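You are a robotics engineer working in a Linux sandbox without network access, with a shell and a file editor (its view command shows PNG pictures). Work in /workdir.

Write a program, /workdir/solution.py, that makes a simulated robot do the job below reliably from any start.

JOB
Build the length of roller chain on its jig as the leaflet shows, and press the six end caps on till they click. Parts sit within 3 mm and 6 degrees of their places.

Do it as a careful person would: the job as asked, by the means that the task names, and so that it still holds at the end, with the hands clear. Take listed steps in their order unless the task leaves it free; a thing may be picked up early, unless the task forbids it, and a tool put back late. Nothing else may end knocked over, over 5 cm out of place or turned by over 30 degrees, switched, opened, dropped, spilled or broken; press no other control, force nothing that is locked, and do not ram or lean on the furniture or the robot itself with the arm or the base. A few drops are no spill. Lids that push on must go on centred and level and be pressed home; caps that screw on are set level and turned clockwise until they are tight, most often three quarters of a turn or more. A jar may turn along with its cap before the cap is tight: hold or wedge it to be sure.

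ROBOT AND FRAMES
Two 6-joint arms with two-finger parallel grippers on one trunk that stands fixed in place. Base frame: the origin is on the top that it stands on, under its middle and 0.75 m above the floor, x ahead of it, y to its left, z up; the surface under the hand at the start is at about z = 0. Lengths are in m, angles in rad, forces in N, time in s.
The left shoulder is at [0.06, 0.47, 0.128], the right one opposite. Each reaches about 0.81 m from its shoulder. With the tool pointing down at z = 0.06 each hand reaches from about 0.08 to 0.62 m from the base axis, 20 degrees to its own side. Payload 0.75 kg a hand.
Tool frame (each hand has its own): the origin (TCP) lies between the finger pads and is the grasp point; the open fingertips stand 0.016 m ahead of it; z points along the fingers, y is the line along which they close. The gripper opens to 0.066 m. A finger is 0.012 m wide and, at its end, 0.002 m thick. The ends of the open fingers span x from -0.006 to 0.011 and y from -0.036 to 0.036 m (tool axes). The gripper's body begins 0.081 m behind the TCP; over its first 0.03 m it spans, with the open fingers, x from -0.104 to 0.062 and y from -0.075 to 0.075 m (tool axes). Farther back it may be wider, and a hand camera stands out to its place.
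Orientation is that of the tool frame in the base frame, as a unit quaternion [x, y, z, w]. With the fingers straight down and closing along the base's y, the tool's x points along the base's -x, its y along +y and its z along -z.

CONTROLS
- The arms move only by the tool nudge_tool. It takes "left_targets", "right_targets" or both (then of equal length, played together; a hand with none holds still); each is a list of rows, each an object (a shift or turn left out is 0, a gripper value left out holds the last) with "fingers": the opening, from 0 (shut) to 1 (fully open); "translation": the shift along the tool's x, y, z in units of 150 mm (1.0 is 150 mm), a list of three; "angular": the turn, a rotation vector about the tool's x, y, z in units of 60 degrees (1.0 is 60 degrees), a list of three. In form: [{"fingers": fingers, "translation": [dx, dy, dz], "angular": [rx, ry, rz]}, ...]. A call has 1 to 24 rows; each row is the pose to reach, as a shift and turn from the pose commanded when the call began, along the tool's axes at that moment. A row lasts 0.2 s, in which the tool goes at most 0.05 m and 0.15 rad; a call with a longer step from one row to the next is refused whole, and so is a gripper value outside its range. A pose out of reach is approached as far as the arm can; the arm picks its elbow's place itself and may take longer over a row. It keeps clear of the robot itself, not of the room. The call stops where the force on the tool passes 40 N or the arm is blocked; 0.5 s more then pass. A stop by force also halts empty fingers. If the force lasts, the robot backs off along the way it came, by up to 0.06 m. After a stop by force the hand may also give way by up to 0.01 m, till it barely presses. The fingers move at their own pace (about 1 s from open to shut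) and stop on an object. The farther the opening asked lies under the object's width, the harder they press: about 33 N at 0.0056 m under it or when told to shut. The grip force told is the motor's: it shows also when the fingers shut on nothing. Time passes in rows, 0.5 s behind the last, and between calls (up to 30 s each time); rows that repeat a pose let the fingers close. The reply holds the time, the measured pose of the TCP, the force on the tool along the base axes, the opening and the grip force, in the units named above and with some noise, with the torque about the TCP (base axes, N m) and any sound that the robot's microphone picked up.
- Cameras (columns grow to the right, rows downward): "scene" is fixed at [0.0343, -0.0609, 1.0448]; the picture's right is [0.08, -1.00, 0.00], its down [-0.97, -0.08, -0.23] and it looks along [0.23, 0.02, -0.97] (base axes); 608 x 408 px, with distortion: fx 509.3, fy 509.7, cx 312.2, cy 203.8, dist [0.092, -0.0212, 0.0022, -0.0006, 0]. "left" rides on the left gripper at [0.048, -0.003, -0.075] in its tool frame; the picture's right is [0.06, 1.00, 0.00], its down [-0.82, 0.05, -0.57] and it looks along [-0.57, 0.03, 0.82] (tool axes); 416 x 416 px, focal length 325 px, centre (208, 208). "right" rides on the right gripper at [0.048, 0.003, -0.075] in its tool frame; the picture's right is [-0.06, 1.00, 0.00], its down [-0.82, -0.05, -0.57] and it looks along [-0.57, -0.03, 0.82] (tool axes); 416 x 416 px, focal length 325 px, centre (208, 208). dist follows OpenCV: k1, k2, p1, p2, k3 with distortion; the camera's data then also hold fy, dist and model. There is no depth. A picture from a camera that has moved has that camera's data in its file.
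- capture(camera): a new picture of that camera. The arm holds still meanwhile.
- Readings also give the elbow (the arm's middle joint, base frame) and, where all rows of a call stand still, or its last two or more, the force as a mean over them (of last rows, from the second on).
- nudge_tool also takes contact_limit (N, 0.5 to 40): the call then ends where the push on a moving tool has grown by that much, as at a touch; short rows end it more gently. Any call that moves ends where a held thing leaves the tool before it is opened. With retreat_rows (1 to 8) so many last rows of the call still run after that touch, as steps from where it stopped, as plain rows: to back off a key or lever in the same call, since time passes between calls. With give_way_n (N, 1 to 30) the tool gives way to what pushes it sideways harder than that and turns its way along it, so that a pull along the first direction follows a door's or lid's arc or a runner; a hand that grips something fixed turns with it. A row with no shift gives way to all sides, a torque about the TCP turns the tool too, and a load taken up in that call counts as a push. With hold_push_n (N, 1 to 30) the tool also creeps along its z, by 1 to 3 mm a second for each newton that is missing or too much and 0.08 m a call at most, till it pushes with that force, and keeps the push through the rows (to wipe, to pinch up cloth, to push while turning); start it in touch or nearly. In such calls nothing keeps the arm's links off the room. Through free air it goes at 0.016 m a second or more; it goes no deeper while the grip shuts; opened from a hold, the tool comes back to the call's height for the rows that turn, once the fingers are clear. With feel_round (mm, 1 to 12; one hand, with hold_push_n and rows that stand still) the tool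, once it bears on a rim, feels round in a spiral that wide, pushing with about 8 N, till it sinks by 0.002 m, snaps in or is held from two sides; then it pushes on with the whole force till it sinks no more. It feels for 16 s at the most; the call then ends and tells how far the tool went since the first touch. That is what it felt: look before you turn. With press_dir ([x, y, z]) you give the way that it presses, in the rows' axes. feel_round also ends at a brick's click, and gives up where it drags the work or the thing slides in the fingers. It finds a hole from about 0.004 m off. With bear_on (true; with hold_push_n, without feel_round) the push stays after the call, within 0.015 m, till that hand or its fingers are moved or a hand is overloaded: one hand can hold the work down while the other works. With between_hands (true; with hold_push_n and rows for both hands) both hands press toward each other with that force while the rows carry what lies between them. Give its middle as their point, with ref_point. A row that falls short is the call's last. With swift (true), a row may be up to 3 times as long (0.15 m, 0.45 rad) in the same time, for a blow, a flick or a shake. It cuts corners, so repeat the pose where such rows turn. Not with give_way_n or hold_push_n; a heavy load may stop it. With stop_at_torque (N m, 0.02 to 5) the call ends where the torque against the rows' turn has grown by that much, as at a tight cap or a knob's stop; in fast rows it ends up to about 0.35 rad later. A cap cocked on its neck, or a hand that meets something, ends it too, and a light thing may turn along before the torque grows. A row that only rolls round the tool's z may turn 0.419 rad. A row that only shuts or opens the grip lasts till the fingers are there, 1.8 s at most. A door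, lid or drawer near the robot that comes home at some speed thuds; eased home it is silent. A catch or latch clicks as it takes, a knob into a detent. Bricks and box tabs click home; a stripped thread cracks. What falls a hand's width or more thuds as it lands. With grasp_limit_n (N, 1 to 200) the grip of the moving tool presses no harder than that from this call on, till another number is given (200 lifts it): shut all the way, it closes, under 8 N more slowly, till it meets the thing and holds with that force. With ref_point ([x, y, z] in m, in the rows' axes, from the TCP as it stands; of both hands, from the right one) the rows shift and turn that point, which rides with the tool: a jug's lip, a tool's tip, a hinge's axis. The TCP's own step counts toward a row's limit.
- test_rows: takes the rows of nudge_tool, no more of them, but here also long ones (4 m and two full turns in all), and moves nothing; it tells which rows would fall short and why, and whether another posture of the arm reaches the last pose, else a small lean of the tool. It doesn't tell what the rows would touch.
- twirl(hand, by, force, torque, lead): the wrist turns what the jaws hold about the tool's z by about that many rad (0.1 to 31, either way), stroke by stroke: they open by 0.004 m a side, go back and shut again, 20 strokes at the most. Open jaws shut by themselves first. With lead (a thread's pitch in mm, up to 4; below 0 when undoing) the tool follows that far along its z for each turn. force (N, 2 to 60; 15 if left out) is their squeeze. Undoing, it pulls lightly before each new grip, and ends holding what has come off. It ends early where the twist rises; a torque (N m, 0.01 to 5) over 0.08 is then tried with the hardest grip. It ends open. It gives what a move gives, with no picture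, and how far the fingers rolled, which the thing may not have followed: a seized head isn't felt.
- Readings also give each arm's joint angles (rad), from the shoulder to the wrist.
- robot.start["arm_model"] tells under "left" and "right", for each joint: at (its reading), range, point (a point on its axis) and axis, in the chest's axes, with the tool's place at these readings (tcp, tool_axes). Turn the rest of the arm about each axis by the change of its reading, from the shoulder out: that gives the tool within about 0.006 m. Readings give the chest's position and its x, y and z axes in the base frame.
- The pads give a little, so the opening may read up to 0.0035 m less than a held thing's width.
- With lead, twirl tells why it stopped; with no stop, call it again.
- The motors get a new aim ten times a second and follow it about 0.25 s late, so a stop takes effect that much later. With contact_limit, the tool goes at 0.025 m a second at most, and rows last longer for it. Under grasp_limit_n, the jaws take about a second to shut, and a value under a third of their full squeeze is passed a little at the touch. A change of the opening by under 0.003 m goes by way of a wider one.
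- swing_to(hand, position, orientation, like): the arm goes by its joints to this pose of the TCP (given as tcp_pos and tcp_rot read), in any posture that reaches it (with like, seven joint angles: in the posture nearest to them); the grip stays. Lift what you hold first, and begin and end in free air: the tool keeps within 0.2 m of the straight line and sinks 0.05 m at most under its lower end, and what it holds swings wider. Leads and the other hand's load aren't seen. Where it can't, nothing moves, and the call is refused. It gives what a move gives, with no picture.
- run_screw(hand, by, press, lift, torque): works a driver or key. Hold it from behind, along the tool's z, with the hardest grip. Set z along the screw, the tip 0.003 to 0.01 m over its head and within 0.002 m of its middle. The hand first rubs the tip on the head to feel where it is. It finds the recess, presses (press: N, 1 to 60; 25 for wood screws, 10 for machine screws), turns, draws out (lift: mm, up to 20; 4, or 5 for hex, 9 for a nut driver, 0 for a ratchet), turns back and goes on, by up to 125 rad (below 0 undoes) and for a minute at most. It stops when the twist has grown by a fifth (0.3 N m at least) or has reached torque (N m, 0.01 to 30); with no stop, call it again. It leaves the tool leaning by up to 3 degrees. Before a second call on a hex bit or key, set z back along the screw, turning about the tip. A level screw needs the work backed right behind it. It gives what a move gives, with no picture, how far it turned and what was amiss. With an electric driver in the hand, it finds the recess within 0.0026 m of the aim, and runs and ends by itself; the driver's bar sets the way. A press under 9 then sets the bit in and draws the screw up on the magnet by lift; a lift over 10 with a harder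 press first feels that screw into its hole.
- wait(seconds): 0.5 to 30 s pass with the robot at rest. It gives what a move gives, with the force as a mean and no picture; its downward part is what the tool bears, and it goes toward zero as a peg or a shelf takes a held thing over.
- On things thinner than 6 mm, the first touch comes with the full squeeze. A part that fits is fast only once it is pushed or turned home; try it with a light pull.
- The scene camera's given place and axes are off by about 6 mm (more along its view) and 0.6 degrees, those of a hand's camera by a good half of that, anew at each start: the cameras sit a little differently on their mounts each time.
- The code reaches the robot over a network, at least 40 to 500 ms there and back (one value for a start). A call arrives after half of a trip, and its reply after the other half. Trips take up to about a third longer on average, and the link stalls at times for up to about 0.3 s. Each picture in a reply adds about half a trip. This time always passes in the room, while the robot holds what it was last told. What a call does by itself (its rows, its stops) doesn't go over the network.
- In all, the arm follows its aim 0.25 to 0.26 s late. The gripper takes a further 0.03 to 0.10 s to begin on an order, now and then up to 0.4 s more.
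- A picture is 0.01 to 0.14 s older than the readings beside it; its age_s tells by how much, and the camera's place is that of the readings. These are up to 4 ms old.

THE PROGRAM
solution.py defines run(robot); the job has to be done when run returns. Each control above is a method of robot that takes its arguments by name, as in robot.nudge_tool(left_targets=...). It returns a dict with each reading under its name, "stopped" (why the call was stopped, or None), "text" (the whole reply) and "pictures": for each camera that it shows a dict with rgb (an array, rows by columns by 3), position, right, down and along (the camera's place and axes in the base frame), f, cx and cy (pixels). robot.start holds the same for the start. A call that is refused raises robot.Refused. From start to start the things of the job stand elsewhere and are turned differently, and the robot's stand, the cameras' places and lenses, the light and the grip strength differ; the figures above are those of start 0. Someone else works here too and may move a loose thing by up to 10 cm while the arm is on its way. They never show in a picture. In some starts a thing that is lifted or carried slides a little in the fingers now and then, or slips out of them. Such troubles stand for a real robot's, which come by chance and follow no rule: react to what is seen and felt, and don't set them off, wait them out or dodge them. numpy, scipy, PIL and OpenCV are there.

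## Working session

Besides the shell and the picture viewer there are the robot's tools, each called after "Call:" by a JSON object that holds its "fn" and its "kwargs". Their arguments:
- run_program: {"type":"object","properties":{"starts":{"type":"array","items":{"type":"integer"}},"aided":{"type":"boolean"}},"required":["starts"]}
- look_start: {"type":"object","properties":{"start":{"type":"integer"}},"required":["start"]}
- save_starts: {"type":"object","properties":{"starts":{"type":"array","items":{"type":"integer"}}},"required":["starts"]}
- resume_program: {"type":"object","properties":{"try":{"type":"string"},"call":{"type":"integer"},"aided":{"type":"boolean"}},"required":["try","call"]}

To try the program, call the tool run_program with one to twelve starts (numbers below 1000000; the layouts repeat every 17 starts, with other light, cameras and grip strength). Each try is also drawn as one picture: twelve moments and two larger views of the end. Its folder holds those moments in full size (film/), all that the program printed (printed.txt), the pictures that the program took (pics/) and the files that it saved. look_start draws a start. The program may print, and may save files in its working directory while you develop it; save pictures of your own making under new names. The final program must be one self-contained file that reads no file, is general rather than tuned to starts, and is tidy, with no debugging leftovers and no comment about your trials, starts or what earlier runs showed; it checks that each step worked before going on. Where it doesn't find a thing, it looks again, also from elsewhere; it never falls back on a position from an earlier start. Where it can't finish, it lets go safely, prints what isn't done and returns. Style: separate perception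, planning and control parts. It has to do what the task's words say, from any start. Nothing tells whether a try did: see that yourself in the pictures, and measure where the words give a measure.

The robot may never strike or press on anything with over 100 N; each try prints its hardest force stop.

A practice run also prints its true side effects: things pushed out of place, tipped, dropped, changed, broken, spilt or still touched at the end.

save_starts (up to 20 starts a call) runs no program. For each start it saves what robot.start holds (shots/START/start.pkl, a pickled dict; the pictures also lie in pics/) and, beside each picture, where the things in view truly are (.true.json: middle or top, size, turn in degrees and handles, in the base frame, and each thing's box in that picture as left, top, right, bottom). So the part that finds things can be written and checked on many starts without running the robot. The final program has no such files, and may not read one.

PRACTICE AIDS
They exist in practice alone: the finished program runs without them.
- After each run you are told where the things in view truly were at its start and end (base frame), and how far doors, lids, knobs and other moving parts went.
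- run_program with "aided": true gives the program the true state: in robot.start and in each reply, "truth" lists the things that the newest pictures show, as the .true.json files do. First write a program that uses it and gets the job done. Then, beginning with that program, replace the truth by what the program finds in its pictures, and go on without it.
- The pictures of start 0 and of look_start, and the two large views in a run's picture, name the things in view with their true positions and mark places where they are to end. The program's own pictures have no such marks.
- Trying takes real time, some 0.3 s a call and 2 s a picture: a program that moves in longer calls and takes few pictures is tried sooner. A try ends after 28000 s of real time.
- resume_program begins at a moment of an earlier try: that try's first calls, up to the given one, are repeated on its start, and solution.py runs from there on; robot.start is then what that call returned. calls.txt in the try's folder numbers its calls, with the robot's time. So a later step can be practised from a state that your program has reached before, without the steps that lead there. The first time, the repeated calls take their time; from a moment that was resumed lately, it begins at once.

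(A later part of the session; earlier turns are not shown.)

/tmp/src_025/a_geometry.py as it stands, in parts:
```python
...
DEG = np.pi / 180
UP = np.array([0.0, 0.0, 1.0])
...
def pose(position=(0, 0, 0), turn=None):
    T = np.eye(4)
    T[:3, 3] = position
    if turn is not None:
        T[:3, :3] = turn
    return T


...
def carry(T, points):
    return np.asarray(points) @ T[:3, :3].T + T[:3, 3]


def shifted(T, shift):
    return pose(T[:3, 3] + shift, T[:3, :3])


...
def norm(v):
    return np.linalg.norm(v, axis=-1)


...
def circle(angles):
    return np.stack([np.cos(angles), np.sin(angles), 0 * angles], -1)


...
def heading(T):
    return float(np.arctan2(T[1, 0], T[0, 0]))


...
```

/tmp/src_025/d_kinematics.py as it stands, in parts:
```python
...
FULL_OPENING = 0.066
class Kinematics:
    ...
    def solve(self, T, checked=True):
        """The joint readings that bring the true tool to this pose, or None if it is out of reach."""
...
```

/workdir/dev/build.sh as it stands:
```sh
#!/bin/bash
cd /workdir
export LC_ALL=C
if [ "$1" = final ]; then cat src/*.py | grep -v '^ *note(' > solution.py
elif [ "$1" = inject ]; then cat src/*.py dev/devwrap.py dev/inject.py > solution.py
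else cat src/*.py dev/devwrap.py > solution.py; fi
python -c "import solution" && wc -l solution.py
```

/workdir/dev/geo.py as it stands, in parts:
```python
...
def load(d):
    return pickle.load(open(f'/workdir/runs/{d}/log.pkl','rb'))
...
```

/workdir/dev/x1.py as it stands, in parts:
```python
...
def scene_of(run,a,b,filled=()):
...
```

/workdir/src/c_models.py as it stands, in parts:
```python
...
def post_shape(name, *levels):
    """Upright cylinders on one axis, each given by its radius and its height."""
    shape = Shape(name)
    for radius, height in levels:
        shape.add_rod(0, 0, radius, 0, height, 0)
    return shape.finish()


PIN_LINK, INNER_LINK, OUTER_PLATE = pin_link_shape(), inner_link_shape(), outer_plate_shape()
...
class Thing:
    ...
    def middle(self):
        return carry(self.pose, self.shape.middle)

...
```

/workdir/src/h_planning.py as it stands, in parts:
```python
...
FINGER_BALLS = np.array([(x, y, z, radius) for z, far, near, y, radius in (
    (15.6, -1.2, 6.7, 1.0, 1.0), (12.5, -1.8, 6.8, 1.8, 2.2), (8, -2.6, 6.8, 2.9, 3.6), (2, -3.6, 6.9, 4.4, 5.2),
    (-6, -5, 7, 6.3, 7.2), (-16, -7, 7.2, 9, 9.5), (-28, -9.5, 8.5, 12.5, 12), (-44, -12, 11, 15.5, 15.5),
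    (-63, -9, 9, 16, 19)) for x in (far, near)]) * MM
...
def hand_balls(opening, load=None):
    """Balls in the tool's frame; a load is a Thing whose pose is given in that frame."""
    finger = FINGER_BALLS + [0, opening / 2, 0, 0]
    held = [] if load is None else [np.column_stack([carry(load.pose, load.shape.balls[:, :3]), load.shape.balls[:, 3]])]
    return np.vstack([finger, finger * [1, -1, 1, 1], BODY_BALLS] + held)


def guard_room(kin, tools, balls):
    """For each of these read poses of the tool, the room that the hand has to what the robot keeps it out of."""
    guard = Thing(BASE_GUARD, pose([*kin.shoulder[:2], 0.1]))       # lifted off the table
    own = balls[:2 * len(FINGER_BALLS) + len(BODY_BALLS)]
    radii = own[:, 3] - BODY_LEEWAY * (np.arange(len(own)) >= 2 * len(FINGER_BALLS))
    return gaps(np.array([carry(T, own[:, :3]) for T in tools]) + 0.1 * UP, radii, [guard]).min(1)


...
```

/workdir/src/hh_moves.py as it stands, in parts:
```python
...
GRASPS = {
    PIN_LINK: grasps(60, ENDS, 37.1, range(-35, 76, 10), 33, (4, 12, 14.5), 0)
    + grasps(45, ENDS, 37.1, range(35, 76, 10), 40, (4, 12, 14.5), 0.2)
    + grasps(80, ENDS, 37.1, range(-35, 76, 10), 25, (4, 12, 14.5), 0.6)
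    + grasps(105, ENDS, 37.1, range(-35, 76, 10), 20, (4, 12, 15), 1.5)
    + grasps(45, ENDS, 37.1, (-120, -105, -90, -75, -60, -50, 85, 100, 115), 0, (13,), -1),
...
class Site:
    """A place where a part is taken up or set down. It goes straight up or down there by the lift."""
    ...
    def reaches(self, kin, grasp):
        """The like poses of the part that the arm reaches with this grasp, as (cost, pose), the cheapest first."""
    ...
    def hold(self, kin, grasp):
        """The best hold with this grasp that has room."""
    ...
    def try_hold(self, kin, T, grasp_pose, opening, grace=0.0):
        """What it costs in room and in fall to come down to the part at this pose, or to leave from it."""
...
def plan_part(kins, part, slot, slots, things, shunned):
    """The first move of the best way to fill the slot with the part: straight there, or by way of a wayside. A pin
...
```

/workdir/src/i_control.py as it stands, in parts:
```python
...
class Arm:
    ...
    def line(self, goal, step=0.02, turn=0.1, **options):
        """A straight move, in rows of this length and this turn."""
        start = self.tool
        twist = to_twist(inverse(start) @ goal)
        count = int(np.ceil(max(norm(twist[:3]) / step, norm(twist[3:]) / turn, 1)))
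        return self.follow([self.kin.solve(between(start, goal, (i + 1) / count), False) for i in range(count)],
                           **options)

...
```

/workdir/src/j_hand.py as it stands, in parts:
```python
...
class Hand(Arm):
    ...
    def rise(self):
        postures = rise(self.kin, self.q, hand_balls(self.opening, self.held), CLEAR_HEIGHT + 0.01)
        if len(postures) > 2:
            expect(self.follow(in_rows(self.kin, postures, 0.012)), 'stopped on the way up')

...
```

```bash
cd /workdir; cat src/k_job.py; cat dev/b9.py; cat dev/nt.sh; cat dev/x1.py; cat dev/x5.py
```

```text
# ======================================================================================================
# The job
# ======================================================================================================

# What to keep clear of before the table has been seen: the parts, and wherever the leaflet and the wall may be.
UNSEEN_PARTS = Thing(block_shape('parts', 700, 1400, 165), pose([0.3, 0, 0]))
UNSEEN_LEAFLET = Thing(block_shape('leaflet', 300, 640, 340), pose([0.41, 0, 0], rot_y(12 * DEG)) @ pose([0.15, 0, 0]))
WALL = block_shape('wall', 1500, 200, 1000)
SWEEP = [(0.45, 0.54), (0.3, 0.54), (0.21, 0.54), (0.21, 0.42), (0.3, 0.42), (0.45, 0.42), (0.45, 0.3), (0.3, 0.3),
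         (0.17, 0.33), (0.07, 0.28), (0.15, 0.18), (0.3, 0.18), (0.45, 0.18), (0.45, 0.06), (0.3, 0.06), (0.15, 0.06)]
MOST_SETBACKS = 6           # in a row, with no part added to the chain between them
MOST_MOVES = 45
SEARCHES = (4, 7, 10)       # at how many odd spots each further search for a part that is lacking has a closer look


class Job:
    def __init__(self, robot):
        self.robot, self.rig = robot, Rig(robot, Hand)
        self.hands = self.rig.arms
        self.kins = [hand.kin for hand in self.hands]
        self.scene = None
        self.shunned = []           # the poses of the tool at which something went wrong
        self.latest = None          # the part that was last set down on its way, and its slot
        self.doubted = []           # the things that have seemed to be gone from their places

    def obstacles(self, unsure=False):
        if self.scene is None:
            return [UNSEEN_PARTS, UNSEEN_LEAFLET, Thing(WALL, pose([0.3, 0.72, 0]))]
        return self.scene.things + [Thing(WALL, pose([0.3, self.scene.jig.pose[1, 3] + 0.78, 0]))] \
            + [UNSEEN_PARTS] * unsure + [UNSEEN_LEAFLET] * (self.scene.leaflet is None)

    def use(self, kin):
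        """The hand of this arm, once the other one is out of its way."""
        for hand in self.hands:
            if hand.kin is not kin:
                hand.park(self.obstacles())
        return self.hands[self.kins.index(kin)]

    def look_over(self, targets, views):
        """Adds a view of each target, taken by the nearer hand."""
        for kin in self.kins:
            for target in targets:
                if (target[1] < 0) == (kin.side == 'right'):
                    views += self.use(kin).look_at(target, self.obstacles(True), views)

    def look_round(self, kin, target, **options):
        """Views of the target from two sides, by this arm's camera or, if that cannot get there, by the other's."""
        views = []
        for kin in sorted(self.kins, key=lambda other: other is not kin):
            views = views or self.use(kin).look_round(target, self.obstacles(), **options)
        return views

    def calibrate(self, views):
        """Finds the jig and the arms' errors, with more views of the jig from all sides."""
        sightings = [(view, local) for view in views if abs(view.eye[1]) < 0.35
                     for local in [sight_jig(view)] if local is not None]
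        expect(sightings, 'the jig does not show')
        for kin, turn in itertools.product(self.kins, range(9)):
            jig = rough_calibration(sightings, self.kins)
            for view in views:
                view.place(view.nudge)
            for view in self.use(kin).look_at(carry(jig.pose, [0.02 * (-1) ** turn, 0, 0.02]), self.obstacles(),
                                              [view for view in views if view.kin is kin],
                                              LOOK_HEIGHT + 0.045 * (turn % 3 == 2), tilts=(5, 20, 35, 48), roll_worth=0.5):
                views.append(view)
                sightings += [(view, local) for local in [sight_jig(view)] if local is not None]
        jig = rough_calibration(sightings, self.kins)
        fine_calibration(views, [jig], self.kins)
        scene = Scene(jig)
        scene.find_fixtures(views)
        fine_calibration(views, scene.fixtures, self.kins)
        shares = [support([view for view, _ in sightings if view.kin is kin], jig)[0] for kin in self.kins]
        note('calibrated', len(sightings), shares, jig.pose[:3, 3] * 1000, heading(jig.pose) / DEG)
        expect(min(shares) > SURE, 'the views of the jig do not agree')
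        self.scene = Scene(jig)
        note('errors', {kin.side: kin.errors.tolist() for kin in self.kins}, jig.pose.tolist())

    def survey(self):
        """Finds out where everything is."""
        jitter = CHANCE.uniform(-0.02, 0.02, 2) * bool(self.scene)
        views = []
        self.look_over([np.r_[(spot + jitter) * [1, side], 0] for side in (1, -1) for spot in SWEEP], views)
        if self.scene is None:
            self.calibrate(views)
        scene = self.scene
        scene.find_fixtures(views)
        scene.forget_moved_parts(views)
        scene.find_parts(views)
        for slot in scene.due:
            if slot.tried and scene.lacks(slot.shape):
                slot.filled = self.looks_seated(slot)
        if any(slot.shape in (PIN_LINK, INNER_LINK) for slot in scene.due):     # pin links stand loose till tied together
            for slot in scene.slots:
                slot.checked &= slot.shape is not PIN_LINK
        for most in SEARCHES:
            note('found', [sum(part.shape is step[0] for part in scene.loose) for step in STEPS], len(scene.trays))
            if scene.complete:
                break
            self.look_over([spot for spot in scene.spots(views)[:most] for _ in range(2)] + scene.blind_spots(views)[:6], views)
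            scene.find_parts(views)
            scene.find_odd_parts(views)

    def plan(self):
        """The next move, planned for the part as it shows from close by, and those views of it."""
        move = plan_step(self.kins, self.scene, self.obstacles(), self.shunned, self.latest)
        expect(move is not None, 'no %s is found within reach' % self.scene.due[0].shape.name)
        if move.part in self.scene.slots:
            move.part = self.scene.vacate(move.part)
        part, slot, before = move.part, move.slot, move.part.pose
        views = self.look_round(move.kin, part.middle, tilts=(14, 26, 38))
        strays = [thing for thing in self.scene.strays(views) if thing not in self.doubted]
        self.doubted += strays
        expect(not strays, 'something has moved: ' + ', '.join(thing.shape.name for thing in strays))
        expect(views and self.scene.follow(views, part), 'the %s is not where it was' % part.shape.name)
        note('side', round(part.share, 2), to_twist(inverse(before) @ part.pose) * [1000, 1000, 1000, 57, 57, 57])
        if part.strayed(before) > 4 * MM:
            move = plan_part(self.kins, part, slot, [], self.obstacles(), self.shunned)
            expect(move.kin is not None, 'the %s cannot be reached' % part.shape.name)
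        return move, views

    def pick(self, hand, move, views):
        part, hold = move.part, move.start.hold(move.kin, move.grasp)
        grip = inverse(move.start.pose) @ hold.pose @ move.grasp.pose
        self.shunned.append((hand.side, part.pose @ grip))
        hand.come_down(shifted(part.pose @ grip, 0.028 * UP), self.obstacles(), hold.opening)
        close, before = hand.look(), part.pose
        self.scene.follow(views + [close], part)
        share, amount = support([close], part, self.scene.things)
        note('close', round(part.share, 2), round(share, 2), int(amount), to_twist(inverse(before) @ part.pose) * [1000, 1000, 1000, 57, 57, 57])
        expect((share > DOUBTFUL or amount < 15) and part.strayed(before) < 7 * MM, 'the %s is not as it seemed' % part.shape.name)
        hand.take(part.pose @ grip, move.grasp, part.shape)
        self.scene.loose.remove(part)
        expect(hand.line(shifted(hand.tool, 0.028 * UP), 4 * MM), 'stopped while lifting')
        self.shunned.pop()

    def bring(self, hand, move):
        """Brings the held part over the move's end. Returns the hold there, as the part now lies in the fingers."""
        hold = move.end.hold(move.kin, move.grasp)
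        hand.come_down(hand.goal(hold.pose, move.end.lift), self.obstacles(), hand.opening)
        expect(hand.look_at_load() or move.end.slot is None, 'the %s does not show in the fingers' % hand.held.shape.name)
        hold = move.end.try_hold(hand.kin, hold.pose, inverse(hand.held.pose), hold.opening, 2 * MM)
        expect(hold.pose is not None, 'the %s lies badly in the fingers' % hand.held.shape.name)
        return hold

    def set_down(self, hand, move):
        hold = self.bring(hand, move)
        part = Thing(hand.held.shape, hold.pose)
        self.scene.loose.append(part)
        try:
            hand.settle(hand.goal(hold.pose, hold.short), hand.feet(hold.pose), below=1.5 * MM)
        finally:
            hand.release(hold.opening)
        return part

    def insert(self, hand, move):
        slot = move.slot
        slot.tried, slot.checked = True, False
        self.shunned.append((hand.side, hand.goal(move.end.hold(move.kin, move.grasp).pose)))
        hold = self.bring(hand, move)
        hand.put_on(hold.pose, slot.depth, hold.short)
        self.shunned.pop()
        slot.filled, slot.home = True, self.rig.clicks > 0
        hand.release(hold.opening)

    def looks_seated(self, slot):
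        """Looks from two sides whether there is a part on the slot's seat."""
        kin = min(self.hands, key=lambda hand: hand.parked).kin
        return self.scene.seated(self.look_round(kin, slot.middle, tilts=(38, 50), across=slot.pose[:3, 0]), slot)

    def press_home(self, slot):
        move = plan_press(self.kins, slot, self.obstacles())
        if move.kin is not None:
            hand, hold = self.use(move.kin), move.end.hold(move.kin, move.grasp)
            seated = hold.pose @ move.grasp.pose
            note('PRESS', slot.name, hand.side, round(move.cost, 1), hold.short * 1000)
            hand.come_down(shifted(seated, move.end.lift * UP), self.obstacles(), 0.0)
            self.rig.clicks = 0
            hand.settle(shifted(seated, (slot.depth + 2 * MM) * UP), move.grasp.pinch[None])
            hand.slide_down(shifted(seated, (hold.short or -4 * MM) * UP))
            if slot.shape is END_CAP:
                slot.home = hand.press(seated)
            hand.release(0.0)

    def check(self, slot):
        """Sees that the part in the slot is on its seat, and that a cap has clicked; presses on it if not."""
        for pressed in range(3):
            seated = self.looks_seated(slot)
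            slot.home = seated and (slot.home or slot.shape is not END_CAP)
            if slot.home or pressed == 2:
                break
            self.press_home(slot)
        slot.filled, slot.checked = seated, True
        expect(slot.filled, '%s is not in its place' % slot.name)

    def move_part(self):
        move, views = self.plan()
        hand = self.use(move.kin)
        note('MOVE', move.slot.name, hand.side, round(move.cost, 1), move.part.middle * 1000, 'slot' if move.end.slot else move.end.pose[:3, 3] * 1000, 'w', move.grasp.width * 1000, 'lean', round(np.arccos(-move.grasp.pose[2, 2]) / DEG), 'at', carry(move.grasp.pose, move.grasp.pinch) * 1000, 'deep', move.grasp.pinch[2] * 1000)
        self.pick(hand, move, views)
        if move.end.slot is None:
            self.latest = self.set_down(hand, move), move.slot
        else:
            self.insert(hand, move)

    def recover(self):
        """Gets the hands empty and clear."""
        for hand in self.hands:
            hand.relax()
            if hand.still_holds():
                hand.rise()
                move = plan_set_down(hand.kin, hand.held, hand.grasp.width, hand.tool, self.obstacles())
                expect(move.kin is not None, 'no place to set the %s down' % hand.held.shape.name)
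                self.set_down(hand, move)
            hand.held = None
            hand.rise()

    def build(self):
        self.survey()
        for _ in range(MOST_MOVES):
            for slot in self.scene.slots:
                if slot.filled and not slot.checked:
                    self.check(slot)
            if not self.scene.due:
                break
            self.move_part()

    def finish(self):
        self.recover()
        for hand in self.hands:
            hand.park(self.obstacles())

    def attempt(self, *actions):
        """Takes the actions in turn. Returns whether all of them worked out."""
        try:
            for action in actions:
                action()
            return True
        except (Setback, self.robot.Refused) as setback:
            print('Setback:', setback)
            note('SETBACK', setback)
            return False

    def run(self):
        setbacks = most_placed = 0
        while setbacks < MOST_SETBACKS and not self.attempt(self.recover, self.build):
            placed = sum(slot.filled for slot in self.scene.slots) if self.scene else 0
            setbacks, most_placed = 1 if placed > most_placed else setbacks + 1, max(placed, most_placed)
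        any(self.attempt(self.finish) for _ in range(3))
        undone = [slot.name for slot in self.scene.slots if not slot.home] if self.scene else ['the whole chain']
        print('Not done: ' + ', '.join(undone) if undone else 'The chain is built.')


def run(robot):
    Job(robot).run()
from lib import *
import re
np.set_printoptions(precision=1)
for run in sorted(glob.glob('/workdir/runs/029_*')):
    if 'robot\'s body' not in open(run+'/notes.txt').read(): continue
    L=read_log(run,False)
    for i,(n,kw,r) in enumerate(L):
        m=re.search(r"\(row (\d+): the arm would meet the robot's body; short by ([\d.]+)",r.get('text',''))
        if not m: continue
        s='left' if 'left_targets' in kw else 'right'; k=Kinematics(s)
        last=next(L[j][2] for j in range(i-1,-1,-1) if 'left_tcp_pos' in L[j][2])
        rows=kw[s+'_targets']; j=int(m[1])-1
        T0=k.read_pose(read_q(k,last)); T=T0@from_twist(np.r_[np.array(rows[j]['translation'])*0.15,np.array(rows[j]['angular'])*np.pi/3])
        Te=k.read_pose(read_q(k,r)); b=hand_balls(last[s+'_opening']); q=k.solve(T,False)
        p=T[:3,3]-k.shoulder*[1,1,0]; rad=unit(p*[1,1,0])
        W=carry(T,b[:,:3])-k.shoulder; up=rot_z(k.sign*q[0])@rot_y(q[1])@UP; al=np.clip(W@up,0,0.3); d=norm(W-al[:,None]*up)-b[:,3]
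        print(run[-12:],i,s,'row',j+1,len(rows),'short',m[2],'r %.0f az %.0f z %.0f'%(norm(p[:2])*1000,np.arctan2(p[1],p[0])/DEG,p[2]*1000),'axes rad',np.round(T[:3,:3].T@rad*100),'open %.0f'%(last[s+'_opening']*1000),'guard %.1f / end %.1f'%tuple(guard_room(k,[T,Te],b)*1000),'upper %.0f'%(d.min()*1000-52),b[d.argmin()]*1000,'q',np.round(q/DEG))
#!/bin/bash
# notes of a run, one line per note
python3 - "$@" <<'PY'
import sys,re,glob
t=open(glob.glob(f'/workdir/runs/{sys.argv[1]}*')[0]+'/notes.txt').read()
t=re.sub(r'\n \[',' [',t); t=re.sub(r'(\d\.\d\d)\d+',r'\1',t); t=re.sub(r' +',' ',t).replace('np.float64','').replace('[ ','[').replace(' ]',']')
print(t)
PY
"""Builds the scene offline from a range of a run's views and dumps it."""
from lib import *
from z3 import run_errors
SH={s.name:s for s in (PIN_LINK,INNER_LINK,OUTER_PLATE,ROLLER,END_CAP,PLATE_TRAY,ROLLER_TRAY,LEAFLET)}
def views_range(run,a,b):
    err,J=run_errors(run); L=read_log(run,False); st=L[0][2]; kins={s:Kinematics(s) for s in SIDES}; out=[]; last=st
    if len(st['pictures'])<3: st=pickle.load(open(sorted(glob.glob('/workdir/runs/*_start'+glob.glob(f'/workdir/runs/{run}*')[0].split('start')[1]))[0]+'/log.pkl','rb'))[2]
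    for s,k in kins.items():
        k.given_mount=inverse(k.read_pose(read_q(k,st)))@cam_pose(st['pictures'][s]); k.errors=err[s]
    for i,(n,kw,r) in enumerate(L):
        if n=='capture' and a<=i<=b:
            s=kw['camera']; k=kins[s]; p=r['pictures'][s]; p['rgb']=cv2.imdecode(np.frombuffer(p['rgb'],np.uint8),cv2.IMREAD_COLOR); T=cam_pose(p)@inverse(k.given_mount)
            v=View(p,k,k.refine(read_q(k,last),T[:3,3],T[:3,:3],0.0001),last[s+'_opening']); v.truth=r.get('truth'); v.n=i; v.raw=p['rgb']; out.append(v)
        elif 'left_tcp_pos' in r: last=r
    return list(kins.values()),out,J
def scene_of(run,a,b,filled=()):
    kins,V,J=views_range(run,a,b); sc=Scene(Thing(JIG,J)); f=f'/tmp/sc_{run}_{a}_{b}.pkl'
    for i in filled: sc.slots[i].filled=True
    if os.path.exists(f):
        F,Lo=pickle.load(open(f,'rb')); sc.trays=[Thing(SH[n],T) for n,T in F if n!='leaflet']; sc.leaflet=[Thing(SH[n],T) for n,T in F if n=='leaflet'][0]; sc.loose=[Thing(SH[n],T) for n,T in Lo]
    else:
        sc.find_fixtures(V); sc.find_parts(V)
        pickle.dump(([(t.shape.name,t.pose) for t in sc.trays+[sc.leaflet]],[(t.shape.name,t.pose) for t in sc.loose]),open(f,'wb'))
    return kins,V,sc
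if __name__=='__main__':
    t=time.time(); kins,V,sc=scene_of(sys.argv[1],int(sys.argv[2]),int(sys.argv[3]),map(int,sys.argv[4:]))
    print([sum(p.shape is s[0] for p in sc.loose) for s in STEPS],time.time()-t); print(np.array(sc.spots(V)[:10])*1000)
import sys; sys.path.insert(0,'/workdir/dev')
from w1 import *
from x1 import scene_of
np.set_printoptions(precision=1)
def show(m):
    if m.kin is None: print('NONE'); return
    a,b=m.start.hold(m.kin,m.grasp),m.end.hold(m.kin,m.grasp); ta,tb=a.pose@m.grasp.pose,b.pose@m.grasp.pose
    print('%-13s %-5s cost %.1f (g%.1f a%.1f b%.1f) from %s to %s lean %.0f/%.0f w %.0f open %.0f d %.0f short %.0f at %s'%(m.slot.name,m.kin.side,m.cost,m.grasp.cost,a.cost,b.cost,np.round(m.part.middle*1000),'slot' if m.end.slot else np.round(m.end.pose[:3,3]*1000),np.arccos(-ta[2,2])/DEG,np.arccos(-tb[2,2])/DEG,m.grasp.width*1000,a.opening*1000,m.grasp.pinch[2]*1000,b.short*1000,carry(m.grasp.pose,m.grasp.pinch)*1000))
if __name__=='__main__':
  kins,sc,Q=load_state('019_start119',591)
  p=[t for t in sc.loose if t.shape is INNER_LINK and t.middle[1]>0][0]
  for dy in (0,0.0015,0.003):
    q=Thing(p.shape,shifted(p.pose,[0,dy,0])); t=time.time(); show(plan_part(kins,q,sc.due[0],sc.slots,[t for t in sc.things if t is not p],[])); print(time.time()-t)
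  kins,V,sc=scene_of('019_start127',192,260,(1,))
  for i in range(2): sc.find_odd_parts(V); print([(t.shape.name,t.middle*1000,round(t.share,2),round(np.arccos(t.pose[2,2])/DEG)) for t in sc.loose if t.share])
  for p in sc.loose:
    if p.middle[1]>0.45: t=time.time(); show(plan_part(kins,p,[s for s in sc.slots if s.shape is p.shape][0],sc.slots,sc.things,[])); print(time.time()-t)
```

```bash
cd /workdir; dev/build.sh final; dev/nt.sh 029_start196 | grep -E "MOVE|SETBACK|INJECT|DROP" | cut -c1-200; cd dev; python b9.py | cut -c1-220
```

```text
2128 solution.py
#122 MOVE pin link 1 left 0.9 [421.7 333.7 72.3] slot w 37.1 lean 25 at [0. 0. 80.] deep 4.0
#159 MOVE pin link 2 right 0.7 [195.6 79.8 72.] slot w 37.1 lean 35 at [0. 0. 45.] deep 12.0
#195 MOVE pin link 3 left 0.3 [350.8 -6.9 72.8] slot w 37.1 lean 45 at [0. 0. 45.] deep 4.0
#379 SETBACK the pin link does not go on
#481 MOVE pin link 3 right 0.2 [360. -0.7 72.5] slot w 37.1 lean 45 at [0. 0. 45.] deep 4.0
#523 MOVE inner link 1 left 0.9 [358.8 410.2 22.9] slot w 47.4 lean 45 at [0. 0. 7.] deep 13.5
#565 MOVE inner link 2 left 4.2 [131.6 369.9 6.8] slot w 15.7 lean 30 at [16. 0. 7.] deep 13.00
#567 SETBACK stopped on the way down
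#661 MOVE inner link 2 left 6.7 [131.7 369.7 7.3] slot w 15.7 lean 30 at [16. 0. 7.] deep 13.00
#664 SETBACK stopped on the way down
#758 MOVE inner link 2 left 8.2 [131.5 369.7 6.9] [140. 100. 0.] w 15.7 lean 30 at [-16. 0. 7.] deep 13.00
#762 SETBACK stopped on the way down
#853 MOVE inner link 2 left 9.2 [131.4 369.8 6.7] slot w 15.7 lean 30 at [16. 0. 7.] deep 13.00
#855 SETBACK stopped on the way down
#948 MOVE inner link 2 left 10.8 [131.6 369.9 7.6] [120. 160. 0.] w 15.7 lean 30 at [-16. 0. 7.] deep 13.00
#950 SETBACK stopped on the way down
#1041 MOVE inner link 2 left 10.5 [131.8 369.7 7.4] slot w 47.4 lean 45 at [0. 0. 7.] deep 13.5
#1043 SETBACK stopped on the way down
029_start196 567 left row 11 12 short 0.007 r 137 az -47 z 42 axes rad [-66. -65. -39.] open 34 guard 9.8 / end 14.9 upper 63 [ 51.   0. -80.  19.] q [ 30.  -8. 145.  12.  72.  17.]
029_start196 664 left row 12 12 short 0.003 r 141 az -46 z 43 axes rad [-67. -63. -39.] open 34 guard 14.7 / end 14.1 upper 67 [ 51.   0. -80.  19.] q [ 30.  -7. 144.  12.  72.  16.]
029_start196 762 left row 11 12 short 0.005 r 139 az -48 z 46 axes rad [ 66.  65. -37.] open 24 guard 14.2 / end 13.6 upper 42 [ -89.   -7. -114.   31.] q [  31.   -9.  144.   12.   72. -163.]
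029_start196 855 left row 11 12 short 0.004 r 141 az -47 z 42 axes rad [-67. -64. -38.] open 34 guard 14.2 / end 14.1 upper 66 [ 51.   0. -80.  19.] q [ 30.  -8. 144.  12.  72.  16.]
029_start196 950 left row 11 12 short 0.006 r 135 az -47 z 46 axes rad [ 66.  65. -37.] open 34 guard 7.4 / end 12.9 upper 39 [ -89.   -7. -114.   31.] q [  30.  -10.  145.   12.   72. -164.]
029_start196 1043 left row 12 13 short 0.012 r 136 az -58 z 43 axes rad [-55.  63. -55.] open 51 guard 4.0 / end 8.8 upper 76 [ 11.  -41.  -44.   15.5] q [ 77.   3. 139. -13.  81. -13.]
```

```bash
cd /workdir; cat dev/p2run.py; cat dev/p5.py | head -50; cat src/d_kinematics.py
```

```text
import re, pickle
def run(robot):
    rig=Rig(robot,Hand); arm=rig.arms[0]; k=arm.kin
    rng=np.random.default_rng(5); out=[]
    def test(poses,f):
        start=inverse(k.read_pose(arm.q+arm.slack)); rows=[]
        for T in poses:
            t=to_twist(start@T)
            rows.append({'translation':(t[:3]/ROW_SHIFT).tolist(),'angular':(t[3:]/ROW_TURN).tolist(),'fingers':f})
        try: txt=robot.test_rows(left_targets=rows)['text']
        except robot.Refused as e: return None,'REFUSED '+str(e)
        m=re.search(r'\(row (\d+): ([^;]*);',txt)
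        return (int(m.group(1))-1,m.group(2)) if m else (len(rows),'ok')
    for actual in (1.0,0.3):
      arm.set_fingers(actual*0.066)
      n=0
      while n<230:
        a=rng.uniform(-130,10)*DEG; z=rng.choice([0.018,0.018,0.03,0.06,0.1,0.14]); f=float(rng.choice([0.0,0.3,0.6,1.0]))
        R=rot_z(rng.uniform(0,2*np.pi))@rot_x(rng.choice([0,0,1])*rng.uniform(-20,20)*DEG)@hand_turn(0,rng.uniform(-55,65)*DEG)
        P=lambda r,h=z: pose([0.06+r*np.cos(a),0.47+r*np.sin(a),h],R)
        if any(k.solve(P(r,h)) is None for r,h in ((0.25,0.2),(0.25,z),(0.18,z),(0.14,z))): continue
        if (carry(P(0.2),hand_balls(f*0.066)[:,:3])[:,2]-hand_balls(f*0.066)[:,3]).min()<0: continue
        n+=1
        rs=np.arange(0.25,0.045,-0.01)
        i,why=test([P(0.25,0.2)]+[P(r) for r in rs],f)
        if i is None or i<2 or i>len(rs): out.append((a,z,f,actual,R,None,why,i)); continue
        fine=np.arange(rs[i-2]+0.002,rs[i-1]-0.0101,-0.001)[:21]
        j,why2=test([P(0.25,0.2),P(0.25)]+[P(r) for r in fine],f)
        out.append((a,z,f,actual,R,fine[min(j-2,len(fine)-1)] if j is not None and j>=2 else None,why2,i))
    pickle.dump(out,open('probe.pkl','wb'))
    from collections import Counter
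    print(Counter(o[6] for o in out))
import pickle
from lib import *
D=[o for o in pickle.load(open('/workdir/runs/026_start179/probe.pkl','rb')) if o[5] is not None and 'body' in o[6]]
k=Kinematics('left'); nf=2*len(FINGER_BALLS)
im=np.full((900,1400,3),255,np.uint8)
def put(x,y,c): cv2.circle(im,(int(x),int(y)),3,c,-1)
for a,z,f,act,R,r,why,i in D:
    T=pose([r*np.cos(a),r*np.sin(a),z],R); b=hand_balls(act*0.066); P=carry(T,b[:,:3])*1000; rad=b[:,3]*1000
    rho=np.hypot(P[:,0],P[:,1])
    def cyl(r,h): dr=rho-r; dz=P[:,2]-h; return np.hypot(np.maximum(dr,0),np.maximum(dz,0))+np.minimum(np.maximum(dr,dz),0)
    d=np.minimum(cyl(105,87),cyl(60,125))-rad+7*(np.arange(len(b))>=nf); j=d.argmin()
    az=np.arctan2(P[j,1],P[j,0])/DEG; c=(255,0,0) if j>=nf else (0,0,255) if b[j,2]>-0.02 else (0,160,0)
    put(700+(az+60)*5,150-d[j]*5,c)
    put(100+P[j,2]*3,450-d[j]*5,c)
    put(1000+(R[:,1]@[np.cos(a),np.sin(a),0])*250,450-d[j]*5,c)
    put(350+(R[:,0]@[np.cos(a),np.sin(a),0])*250,750-d[j]*5,c)
    put(1000+(R[:,2]@[np.cos(a),np.sin(a),0])*250,750-d[j]*5,c)
for y in (150,450,750):
    for dd in (-10,0,10): cv2.line(im,(0,y-dd*5),(1400,y-dd*5),(180,180,180),1)
for az in range(-135,46,45): cv2.putText(im,str(az),(700+(az+60)*5,280),0,0.5,(0,0,0))
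for z in range(0,180,20): cv2.putText(im,str(z),(100+z*3,580),0,0.5,(0,0,0))
cv2.imwrite('/tmp/a.png',im[...,::-1])


# ======================================================================================================
# Kinematics
# ======================================================================================================

SIDES = ('left', 'right')
UPPER_ARM = np.array([0.0595, 0.0, 0.3])
FOREARM, HAND_LENGTH, WRIST_REACH = 0.3, 0.2, 0.592
JOINT_LOW = np.array([-2.9, -1.72, 0.1, -2.8, 0.2, -2.9])
JOINT_HIGH = np.array([2.9, 1.17, 3.02, 2.8, 2.12, 2.9])
FULL_OPENING = 0.066


class Kinematics:
    """One arm's joints, and how its true hand and camera stand off from what the motors read."""

    # Spread of the errors: camera mount (6), joint zeros (6), the arm's stand (6).
    SPREAD = np.r_[3 * MM, 3 * MM, 6 * MM, [0.005] * 3, 0.015, 0.02, 0.02, 0.05, 0.05, 0.05, [3 * MM] * 3, [0.008] * 3]

    def __init__(self, side):
        self.side = side
        self.sign = 1.0 if side == 'right' else -1.0
        self.shoulder = np.array([0.06, -0.47 * self.sign, 0.128])
        self.errors = np.zeros(18)
        self.given_mount = np.eye(4)

    def chain(self, q):
        """The tool's pose, and a point on each joint's axis with that axis."""
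        R1 = rot_z(self.sign * q[0])
        elbow = self.shoulder + R1 @ rot_y(q[1]) @ UPPER_ARM
        R3 = R1 @ rot_y(q[1] + q[2])
        wrist = elbow + FOREARM * R3[:, 2]
        R5 = R3 @ rot_z(self.sign * q[3]) @ rot_y(q[4])
        tool = pose(wrist + HAND_LENGTH * R5[:, 2], R5 @ rot_z(self.sign * q[5]))
        points = np.array([self.shoulder, self.shoulder, elbow, wrist, wrist, wrist])
        axes = np.array([self.sign * UP, R1[:, 1], R1[:, 1], self.sign * R3[:, 2], R5[:, 1], self.sign * R5[:, 2]])
        return tool, points, axes

    def read_pose(self, q):
        return self.chain(q)[0]

    def jacobian(self, q):
        tool, points, axes = self.chain(q)
        return np.vstack([np.cross(axes, tool[:3, 3] - points).T, axes.T])

    def stand(self):
        return pose(self.shoulder) @ from_twist(self.errors[12:]) @ pose(-self.shoulder)

    def tool(self, q):
        return self.stand() @ self.read_pose(q + self.errors[6:12])

    def mount(self):
        return self.given_mount @ from_twist(self.errors[:6])

    def camera(self, q):
        return self.tool(q) @ self.mount()

    def camera_by_errors(self, q):
        """How the camera moves, as a twist in its own frame, with each of the errors."""
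        _, points, axes = self.chain(q + self.errors[6:12])
        to_camera = adjoint(inverse(self.camera(q)) @ self.stand())
        return np.hstack([np.eye(6), to_camera @ np.vstack([np.cross(points, axes).T, axes.T]),
                          to_camera @ adjoint(pose(self.shoulder))])

    def refine(self, q, position, turn, turn_noise):
        """Joint angles that agree with the coarse angle readings and with the finer readings of the pose."""
        read = self.read_pose(q)
        miss = np.r_[position - read[:3, 3], Rotation.from_matrix(turn @ read[:3, :3].T).as_rotvec()]
        weights = np.r_[[1 / (0.12 * MM)] * 3, [1 / turn_noise] * 3]
        A = np.vstack([self.jacobian(q) * weights[:, None], np.eye(6) / 0.001])
        return q + np.linalg.lstsq(A, np.r_[miss * weights, np.zeros(6)], rcond=None)[0]

    def solve(self, T, checked=True):
        """The joint readings that bring the true tool to this pose, or None if it is out of reach."""
        T = inverse(self.stand()) @ T
        wrist = T[:3, 3] - HAND_LENGTH * T[:3, 2] - self.shoulder
        upper, distance = norm(UPPER_ARM), norm(wrist)
        if checked and not (0.13 < distance < WRIST_REACH and np.hypot(wrist[0], wrist[1]) > 0.03):
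            return None
        crank = np.arctan2(UPPER_ARM[0], UPPER_ARM[2])
        bend = np.arccos(np.clip((distance ** 2 - upper ** 2 - FOREARM ** 2) / (2 * upper * FOREARM), -1, 1))
        waist = np.arctan2(wrist[1], wrist[0])
        lift = np.arctan2(np.hypot(wrist[0], wrist[1]), wrist[2]) - crank \
            - np.arctan2(FOREARM * np.sin(bend), upper + FOREARM * np.cos(bend))
        M = (rot_z(waist) @ rot_y(lift + bend + crank)).T @ T[:3, :3]
        q = np.array([self.sign * waist, lift, bend + crank, self.sign * np.arctan2(M[1, 2], M[0, 2]),
                      np.arccos(np.clip(M[2, 2], -1, 1)), self.sign * np.arctan2(M[2, 1], -M[2, 0])])
        q -= self.errors[6:12]
        return q if not checked or (np.all(q > JOINT_LOW) and np.all(q < JOINT_HIGH)) else None


def hand_turn(azimuth, lean):
    """The fingers point down and lean towards the azimuth; the camera is behind them and looks that way."""
    return rot_z(azimuth) @ rot_y(np.pi - lean)
```

```bash
cd /workdir; cat dev/resume.sh; cat dev/b8.py; cat dev/devwrap.py; grep -n "BODY" src/c_models.py; sed -n '/^BODY/,/^$/p' src/c_models.py
```

```text
#!/bin/bash
# resume build: $1 = run, $2 = python tuple of filled slots, $3 = number of moves
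cd /workdir; export LC_ALL=C
cat src/*.py dev/devwrap.py > solution.py
(cd dev; python - "$1" <<'PY'
import sys
from lib import *
from z3 import run_errors
err,J=run_errors(sys.argv[1]); st=read_log(sys.argv[1],False)[0][2]; M={}
for s in SIDES:
    k=Kinematics(s); M[s]=(inverse(k.read_pose(read_q(k,st)))@cam_pose(st['pictures'][s])).tolist()
print('\n_ERR,_J,_M=%r,%r,%r'%({s:e.tolist() for s,e in err.items()},J.tolist(),M))
PY
) >> solution.py
cat >> solution.py <<PY
def _rig(self, robot, arm_type=Arm):
    self.robot, self.clicks = robot, 0
    self.arms = [arm_type(self, Kinematics(side)) for side in SIDES]
    start = robot.wait(seconds=0.5)
    for arm in self.arms:
        arm.read(start); arm.kin.given_mount = np.array(_M[arm.side]); arm.kin.errors = np.array(_ERR[arm.side])
Rig.__init__ = _rig
_job = Job.__init__
def _new_job(self, robot):
    _job(self, robot); self.scene = Scene(Thing(JIG, np.array(_J)))
    note('errors', _ERR, _J)
    for i in $2:
        s = self.scene.slots[i]; s.filled = s.tried = s.checked = s.home = True
Job.__init__ = _new_job
MOST_MOVES = $3
PY
python -c "import solution"
from x5 import *
from x1 import views_range
for run,a,b,fl,y in (('025_start179',284,372,(0,1,2,3),0.37),('025_start179',0,118,(),0.37),('025_start180',0,118,(),0.42)):
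    kins,V,sc=scene_of(run,a,b,fl)
    for i in (0,1,2,3): sc.slots[i].filled=True
    sh=INNER_LINK if y<0.4 else OUTER_PLATE
    sc.loose=[p for p in sc.loose if p.shape is not PIN_LINK and not (sh is OUTER_PLATE and p.shape is INNER_LINK)]
    p=min((p for p in sc.loose if p.shape is sh),key=lambda p:norm(p.middle[:2]-[0.06,0.47])); slot=sc.slots[4 if y<0.4 else 5]; shun=[]
    for i in range(3):
        m=plan_part(kins,p,slot,[],sc.things,shun); show(m)
        if m.kin is None: break
        h=m.start.hold(m.kin,m.grasp); T=h.pose@m.grasp.pose; q=m.kin.solve(T)
        print('    guard gap %.1f'%(guard_room(m.kin,[m.kin.read_pose(q)],hand_balls(h.opening))[0]*1000)); shun.append((m.kin.side,T)); B=hand_balls(h.opening); P=rise(m.kin,m.kin.solve(shifted(T,0.028*UP)),B,0.19); print('    ',guard_room(m.kin,map(m.kin.read_pose,P),B)*1000)
    print()


# ---- development logging (not part of the final program) ----
import pickle as _pickle, time as _time, traceback as _traceback
_run = run


class _Logged:
    def __init__(self, robot):
        self._robot, self.start, self.Refused = robot, robot.start, robot.Refused
        self._file, self.count = open('log.pkl', 'wb'), 0
        self._put('start', {}, robot.start)
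        globals()['DEV'] = self

    def _put(self, name, arguments, reply):
        reply = dict(reply)
        reply['pictures'] = {k: dict(p, rgb=cv2.imencode('.png', np.asarray(p['rgb'], np.uint8))[1].tobytes())
                             for k, p in reply.get('pictures', {}).items()}
        if reply.get('truth'): self.truth = reply['truth']
        _pickle.dump((name, arguments, reply), self._file); self._file.flush()

    def __getattr__(self, name):
        def call(**arguments):
            reply = getattr(self._robot, name)(**arguments)
            self.count += 1
            self._put(name, arguments, reply)
            if reply.get('stopped') or 'out of reach' in reply['text']:
                note('   !!', reply.get('stopped'), [l for l in reply['text'].split('\n') if 'out of reach' in l])
            if reply.get('heard'): note('   heard', reply['heard'])
            return reply
        return call


_notes = None


def note(*a):
    global _notes
    if _notes is None: _notes = open('notes.txt', 'w')
    print('#%d' % DEV.count, *a, file=_notes, flush=True)


def run(robot):
    np.set_printoptions(suppress=True, linewidth=200, precision=1)
    t0, c0 = _time.time(), _time.process_time()
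    logged = _Logged(robot)
    try: _run(logged)
    except Exception: note(_traceback.format_exc()); raise
    finally: print('calls %d real %.0f cpu %.0f' % (logged.count, _time.time() - t0, _time.process_time() - c0))
165:BODY = [Thing(POLE, pose())] + [Thing(post_shape('arm base', (106, 8), (70, 130)), pose([0.06, y, 0])) for y in (0.47, -0.47)]
BODY = [Thing(POLE, pose())] + [Thing(post_shape('arm base', (106, 8), (70, 130)), pose([0.06, y, 0])) for y in (0.47, -0.47)]
```

```bash
cd /workdir/dev; cat > c1.py <<'EOF'
import pickle
from lib import *
from scipy.optimize import least_squares
D=[o for o in pickle.load(open('/workdir/runs/026_start179/probe.pkl','rb')) if o[5] is not None and 'body' in o[6]]
print(len(D))
nf=2*len(FINGER_BALLS)
im=np.full((900,1400,3),255,np.uint8)
for a,z,f,act,R,r,why,i in D:
    T=pose([r*np.cos(a),r*np.sin(a),z],R); b=hand_balls(act*0.066); P=carry(T,b[:,:3])*1000; rad=b[:,3]*1000
    rho=np.hypot(P[:,0],P[:,1])
    def cyl(r,h): dr=rho-r; dz=P[:,2]-h; return np.hypot(np.maximum(dr,0),np.maximum(dz,0))+np.minimum(np.maximum(dr,dz),0)
    d=np.minimum(cyl(105,87),cyl(60,125))-rad+7*(np.arange(len(b))>=nf); j=d.argmin()
    c=(255,0,0) if j>=nf else (0,0,255) if b[j,2]>-0.02 else (0,160,0)
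    p=P[j]*[1,1,0]; p=p*(1-rad[j]/norm(p))
    if P[j,2]<85: cv2.circle(im,(int(400+p[0]*3),int(200-p[1]*3)),3,c,-1)
    cv2.circle(im,(int(850+norm(p)*3),int(800-P[j,2]*3)),3,c,-1)
cv2.circle(im,(400,200),309,(150,150,150),1)
cv2.line(im,(850+309,800),(850+309,800-255),(150,150,150),1);cv2.line(im,(850,800-255),(850+309,800-255),(150,150,150),1)
cv2.imwrite('/tmp/a.png',im[...,::-1])
EOF
python c1.py
```

```text
394
```

View /tmp/a.png

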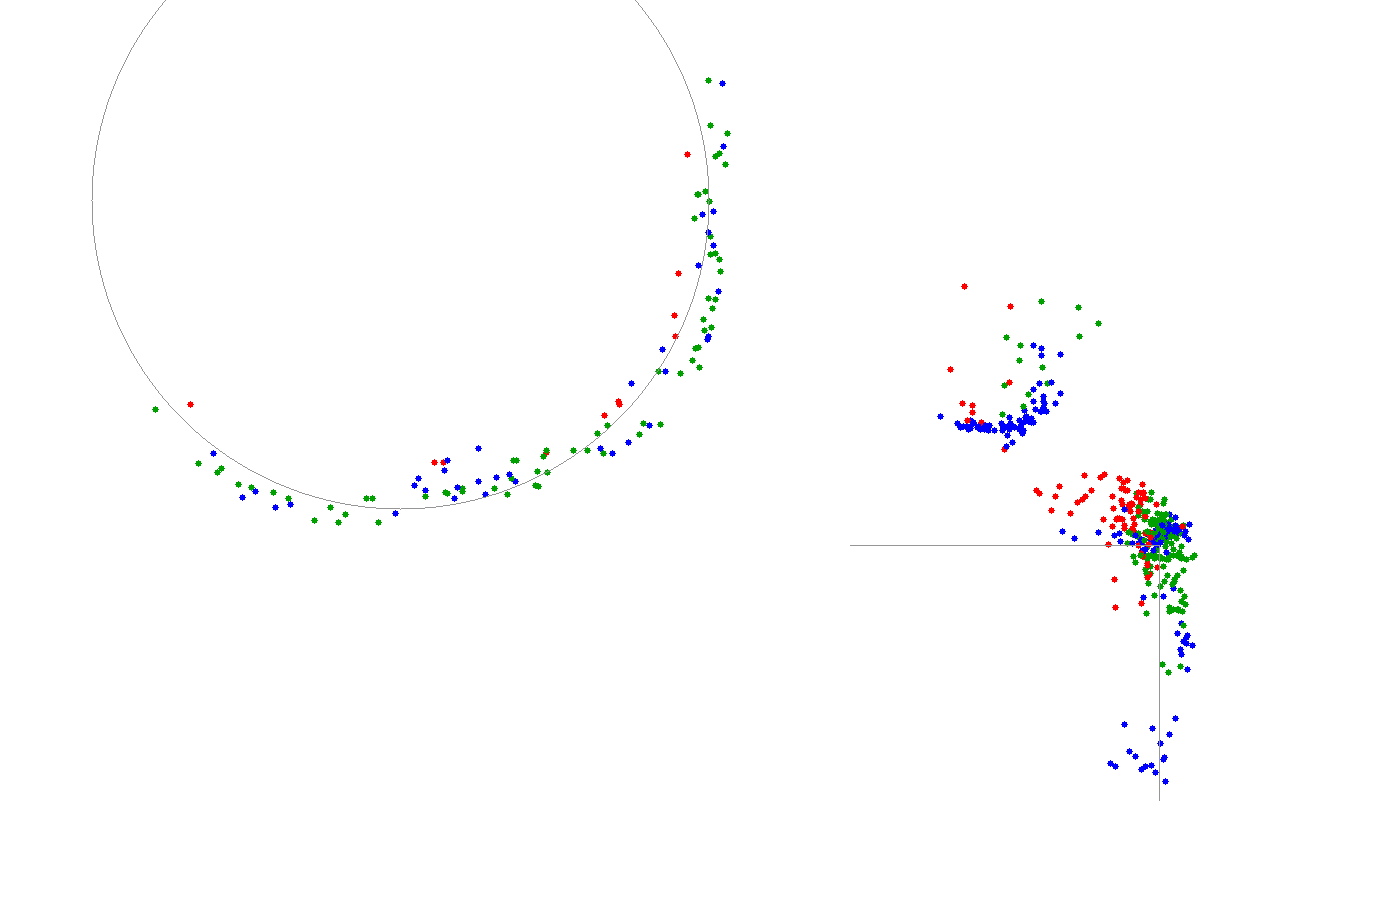

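```bash
cd /workdir/dev; cat > c2.py <<'EOF'
from x5 import *
import pickle
kins,V,sc=scene_of('029_start196',568,660,(0,1,2,3))
for i in (0,1,2,3): sc.slots[i].filled=True
p=min((p for p in sc.loose if p.shape is INNER_LINK),key=lambda p:norm(p.middle[:2]-[0.06,0.47]))
print(p.middle*1000,heading(p.pose)/DEG,[ (t.shape.name,np.round(t.middle*1000)) for t in sc.things if norm(t.middle[:2]-p.middle[:2])<0.13])
k=kins[0]; things=[t for t in sc.things if t is not p]
import lib
G=plan_part.__globals__
G['BASE_GUARD']=post_shape('arm base',(90,80)); G['GUARD_DOUBT']=1e-4
st=Site(INNER_LINK,p.pose,things); en=Site(INNER_LINK,sc.slots[4].pose,things,(),sc.slots[4])
out=[]
for g in GRASPS[INNER_LINK]:
    seen=[]
    for c,T in st.reaches(k,g):
        for sp in st.spares:
            o=min(g.width+sp,FULL_OPENING); h=st.try_hold(k,T,g.pose,o)
            if h.pose is not None and h.cost+c+g.cost<12: out.append((h.cost+c+g.cost,en.hold(k,g).cost,o,T@g.pose,g.width,np.round(carry(g.pose,g.pinch)*1000),round(np.arccos(-g.pose[2,2])/DEG)))
G['BASE_GUARD']=post_shape('arm base',(103,85))
print(len(out))
out.sort(key=lambda e:e[2])
C=[]
for c,ce,o,T,w,at,lean in out:
    q=k.solve(T); B=hand_balls(o); P=rise(k,k.solve(shifted(T,0.028*UP)),B,0.19)[::-1]+[k.solve(shifted(T,h*UP)) for h in (0.02,0.01,0,-0.002)]
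    if any(x is None for x in P): continue
    C.append((c,ce,o,[x.tolist() for x in P],w,at.tolist(),lean,float(guard_room(k,map(k.read_pose,P),B).min())))
pickle.dump(C,open('/tmp/cand.pkl','wb')); print(len(C))
EOF
time python c2.py
```

```text
[131.5 369.5   7.3] -4.54071659979562 [('arm base', array([ 60., 470.,  65.])), ('inner link', array([132., 370.,   7.])), ('outer plate', array([216., 335.,  25.])), ('outer plate', array([222., 404.,  25.]))]
30
30
real	0m21.429s
user	0m23.511s
sys	0m0.280s
```

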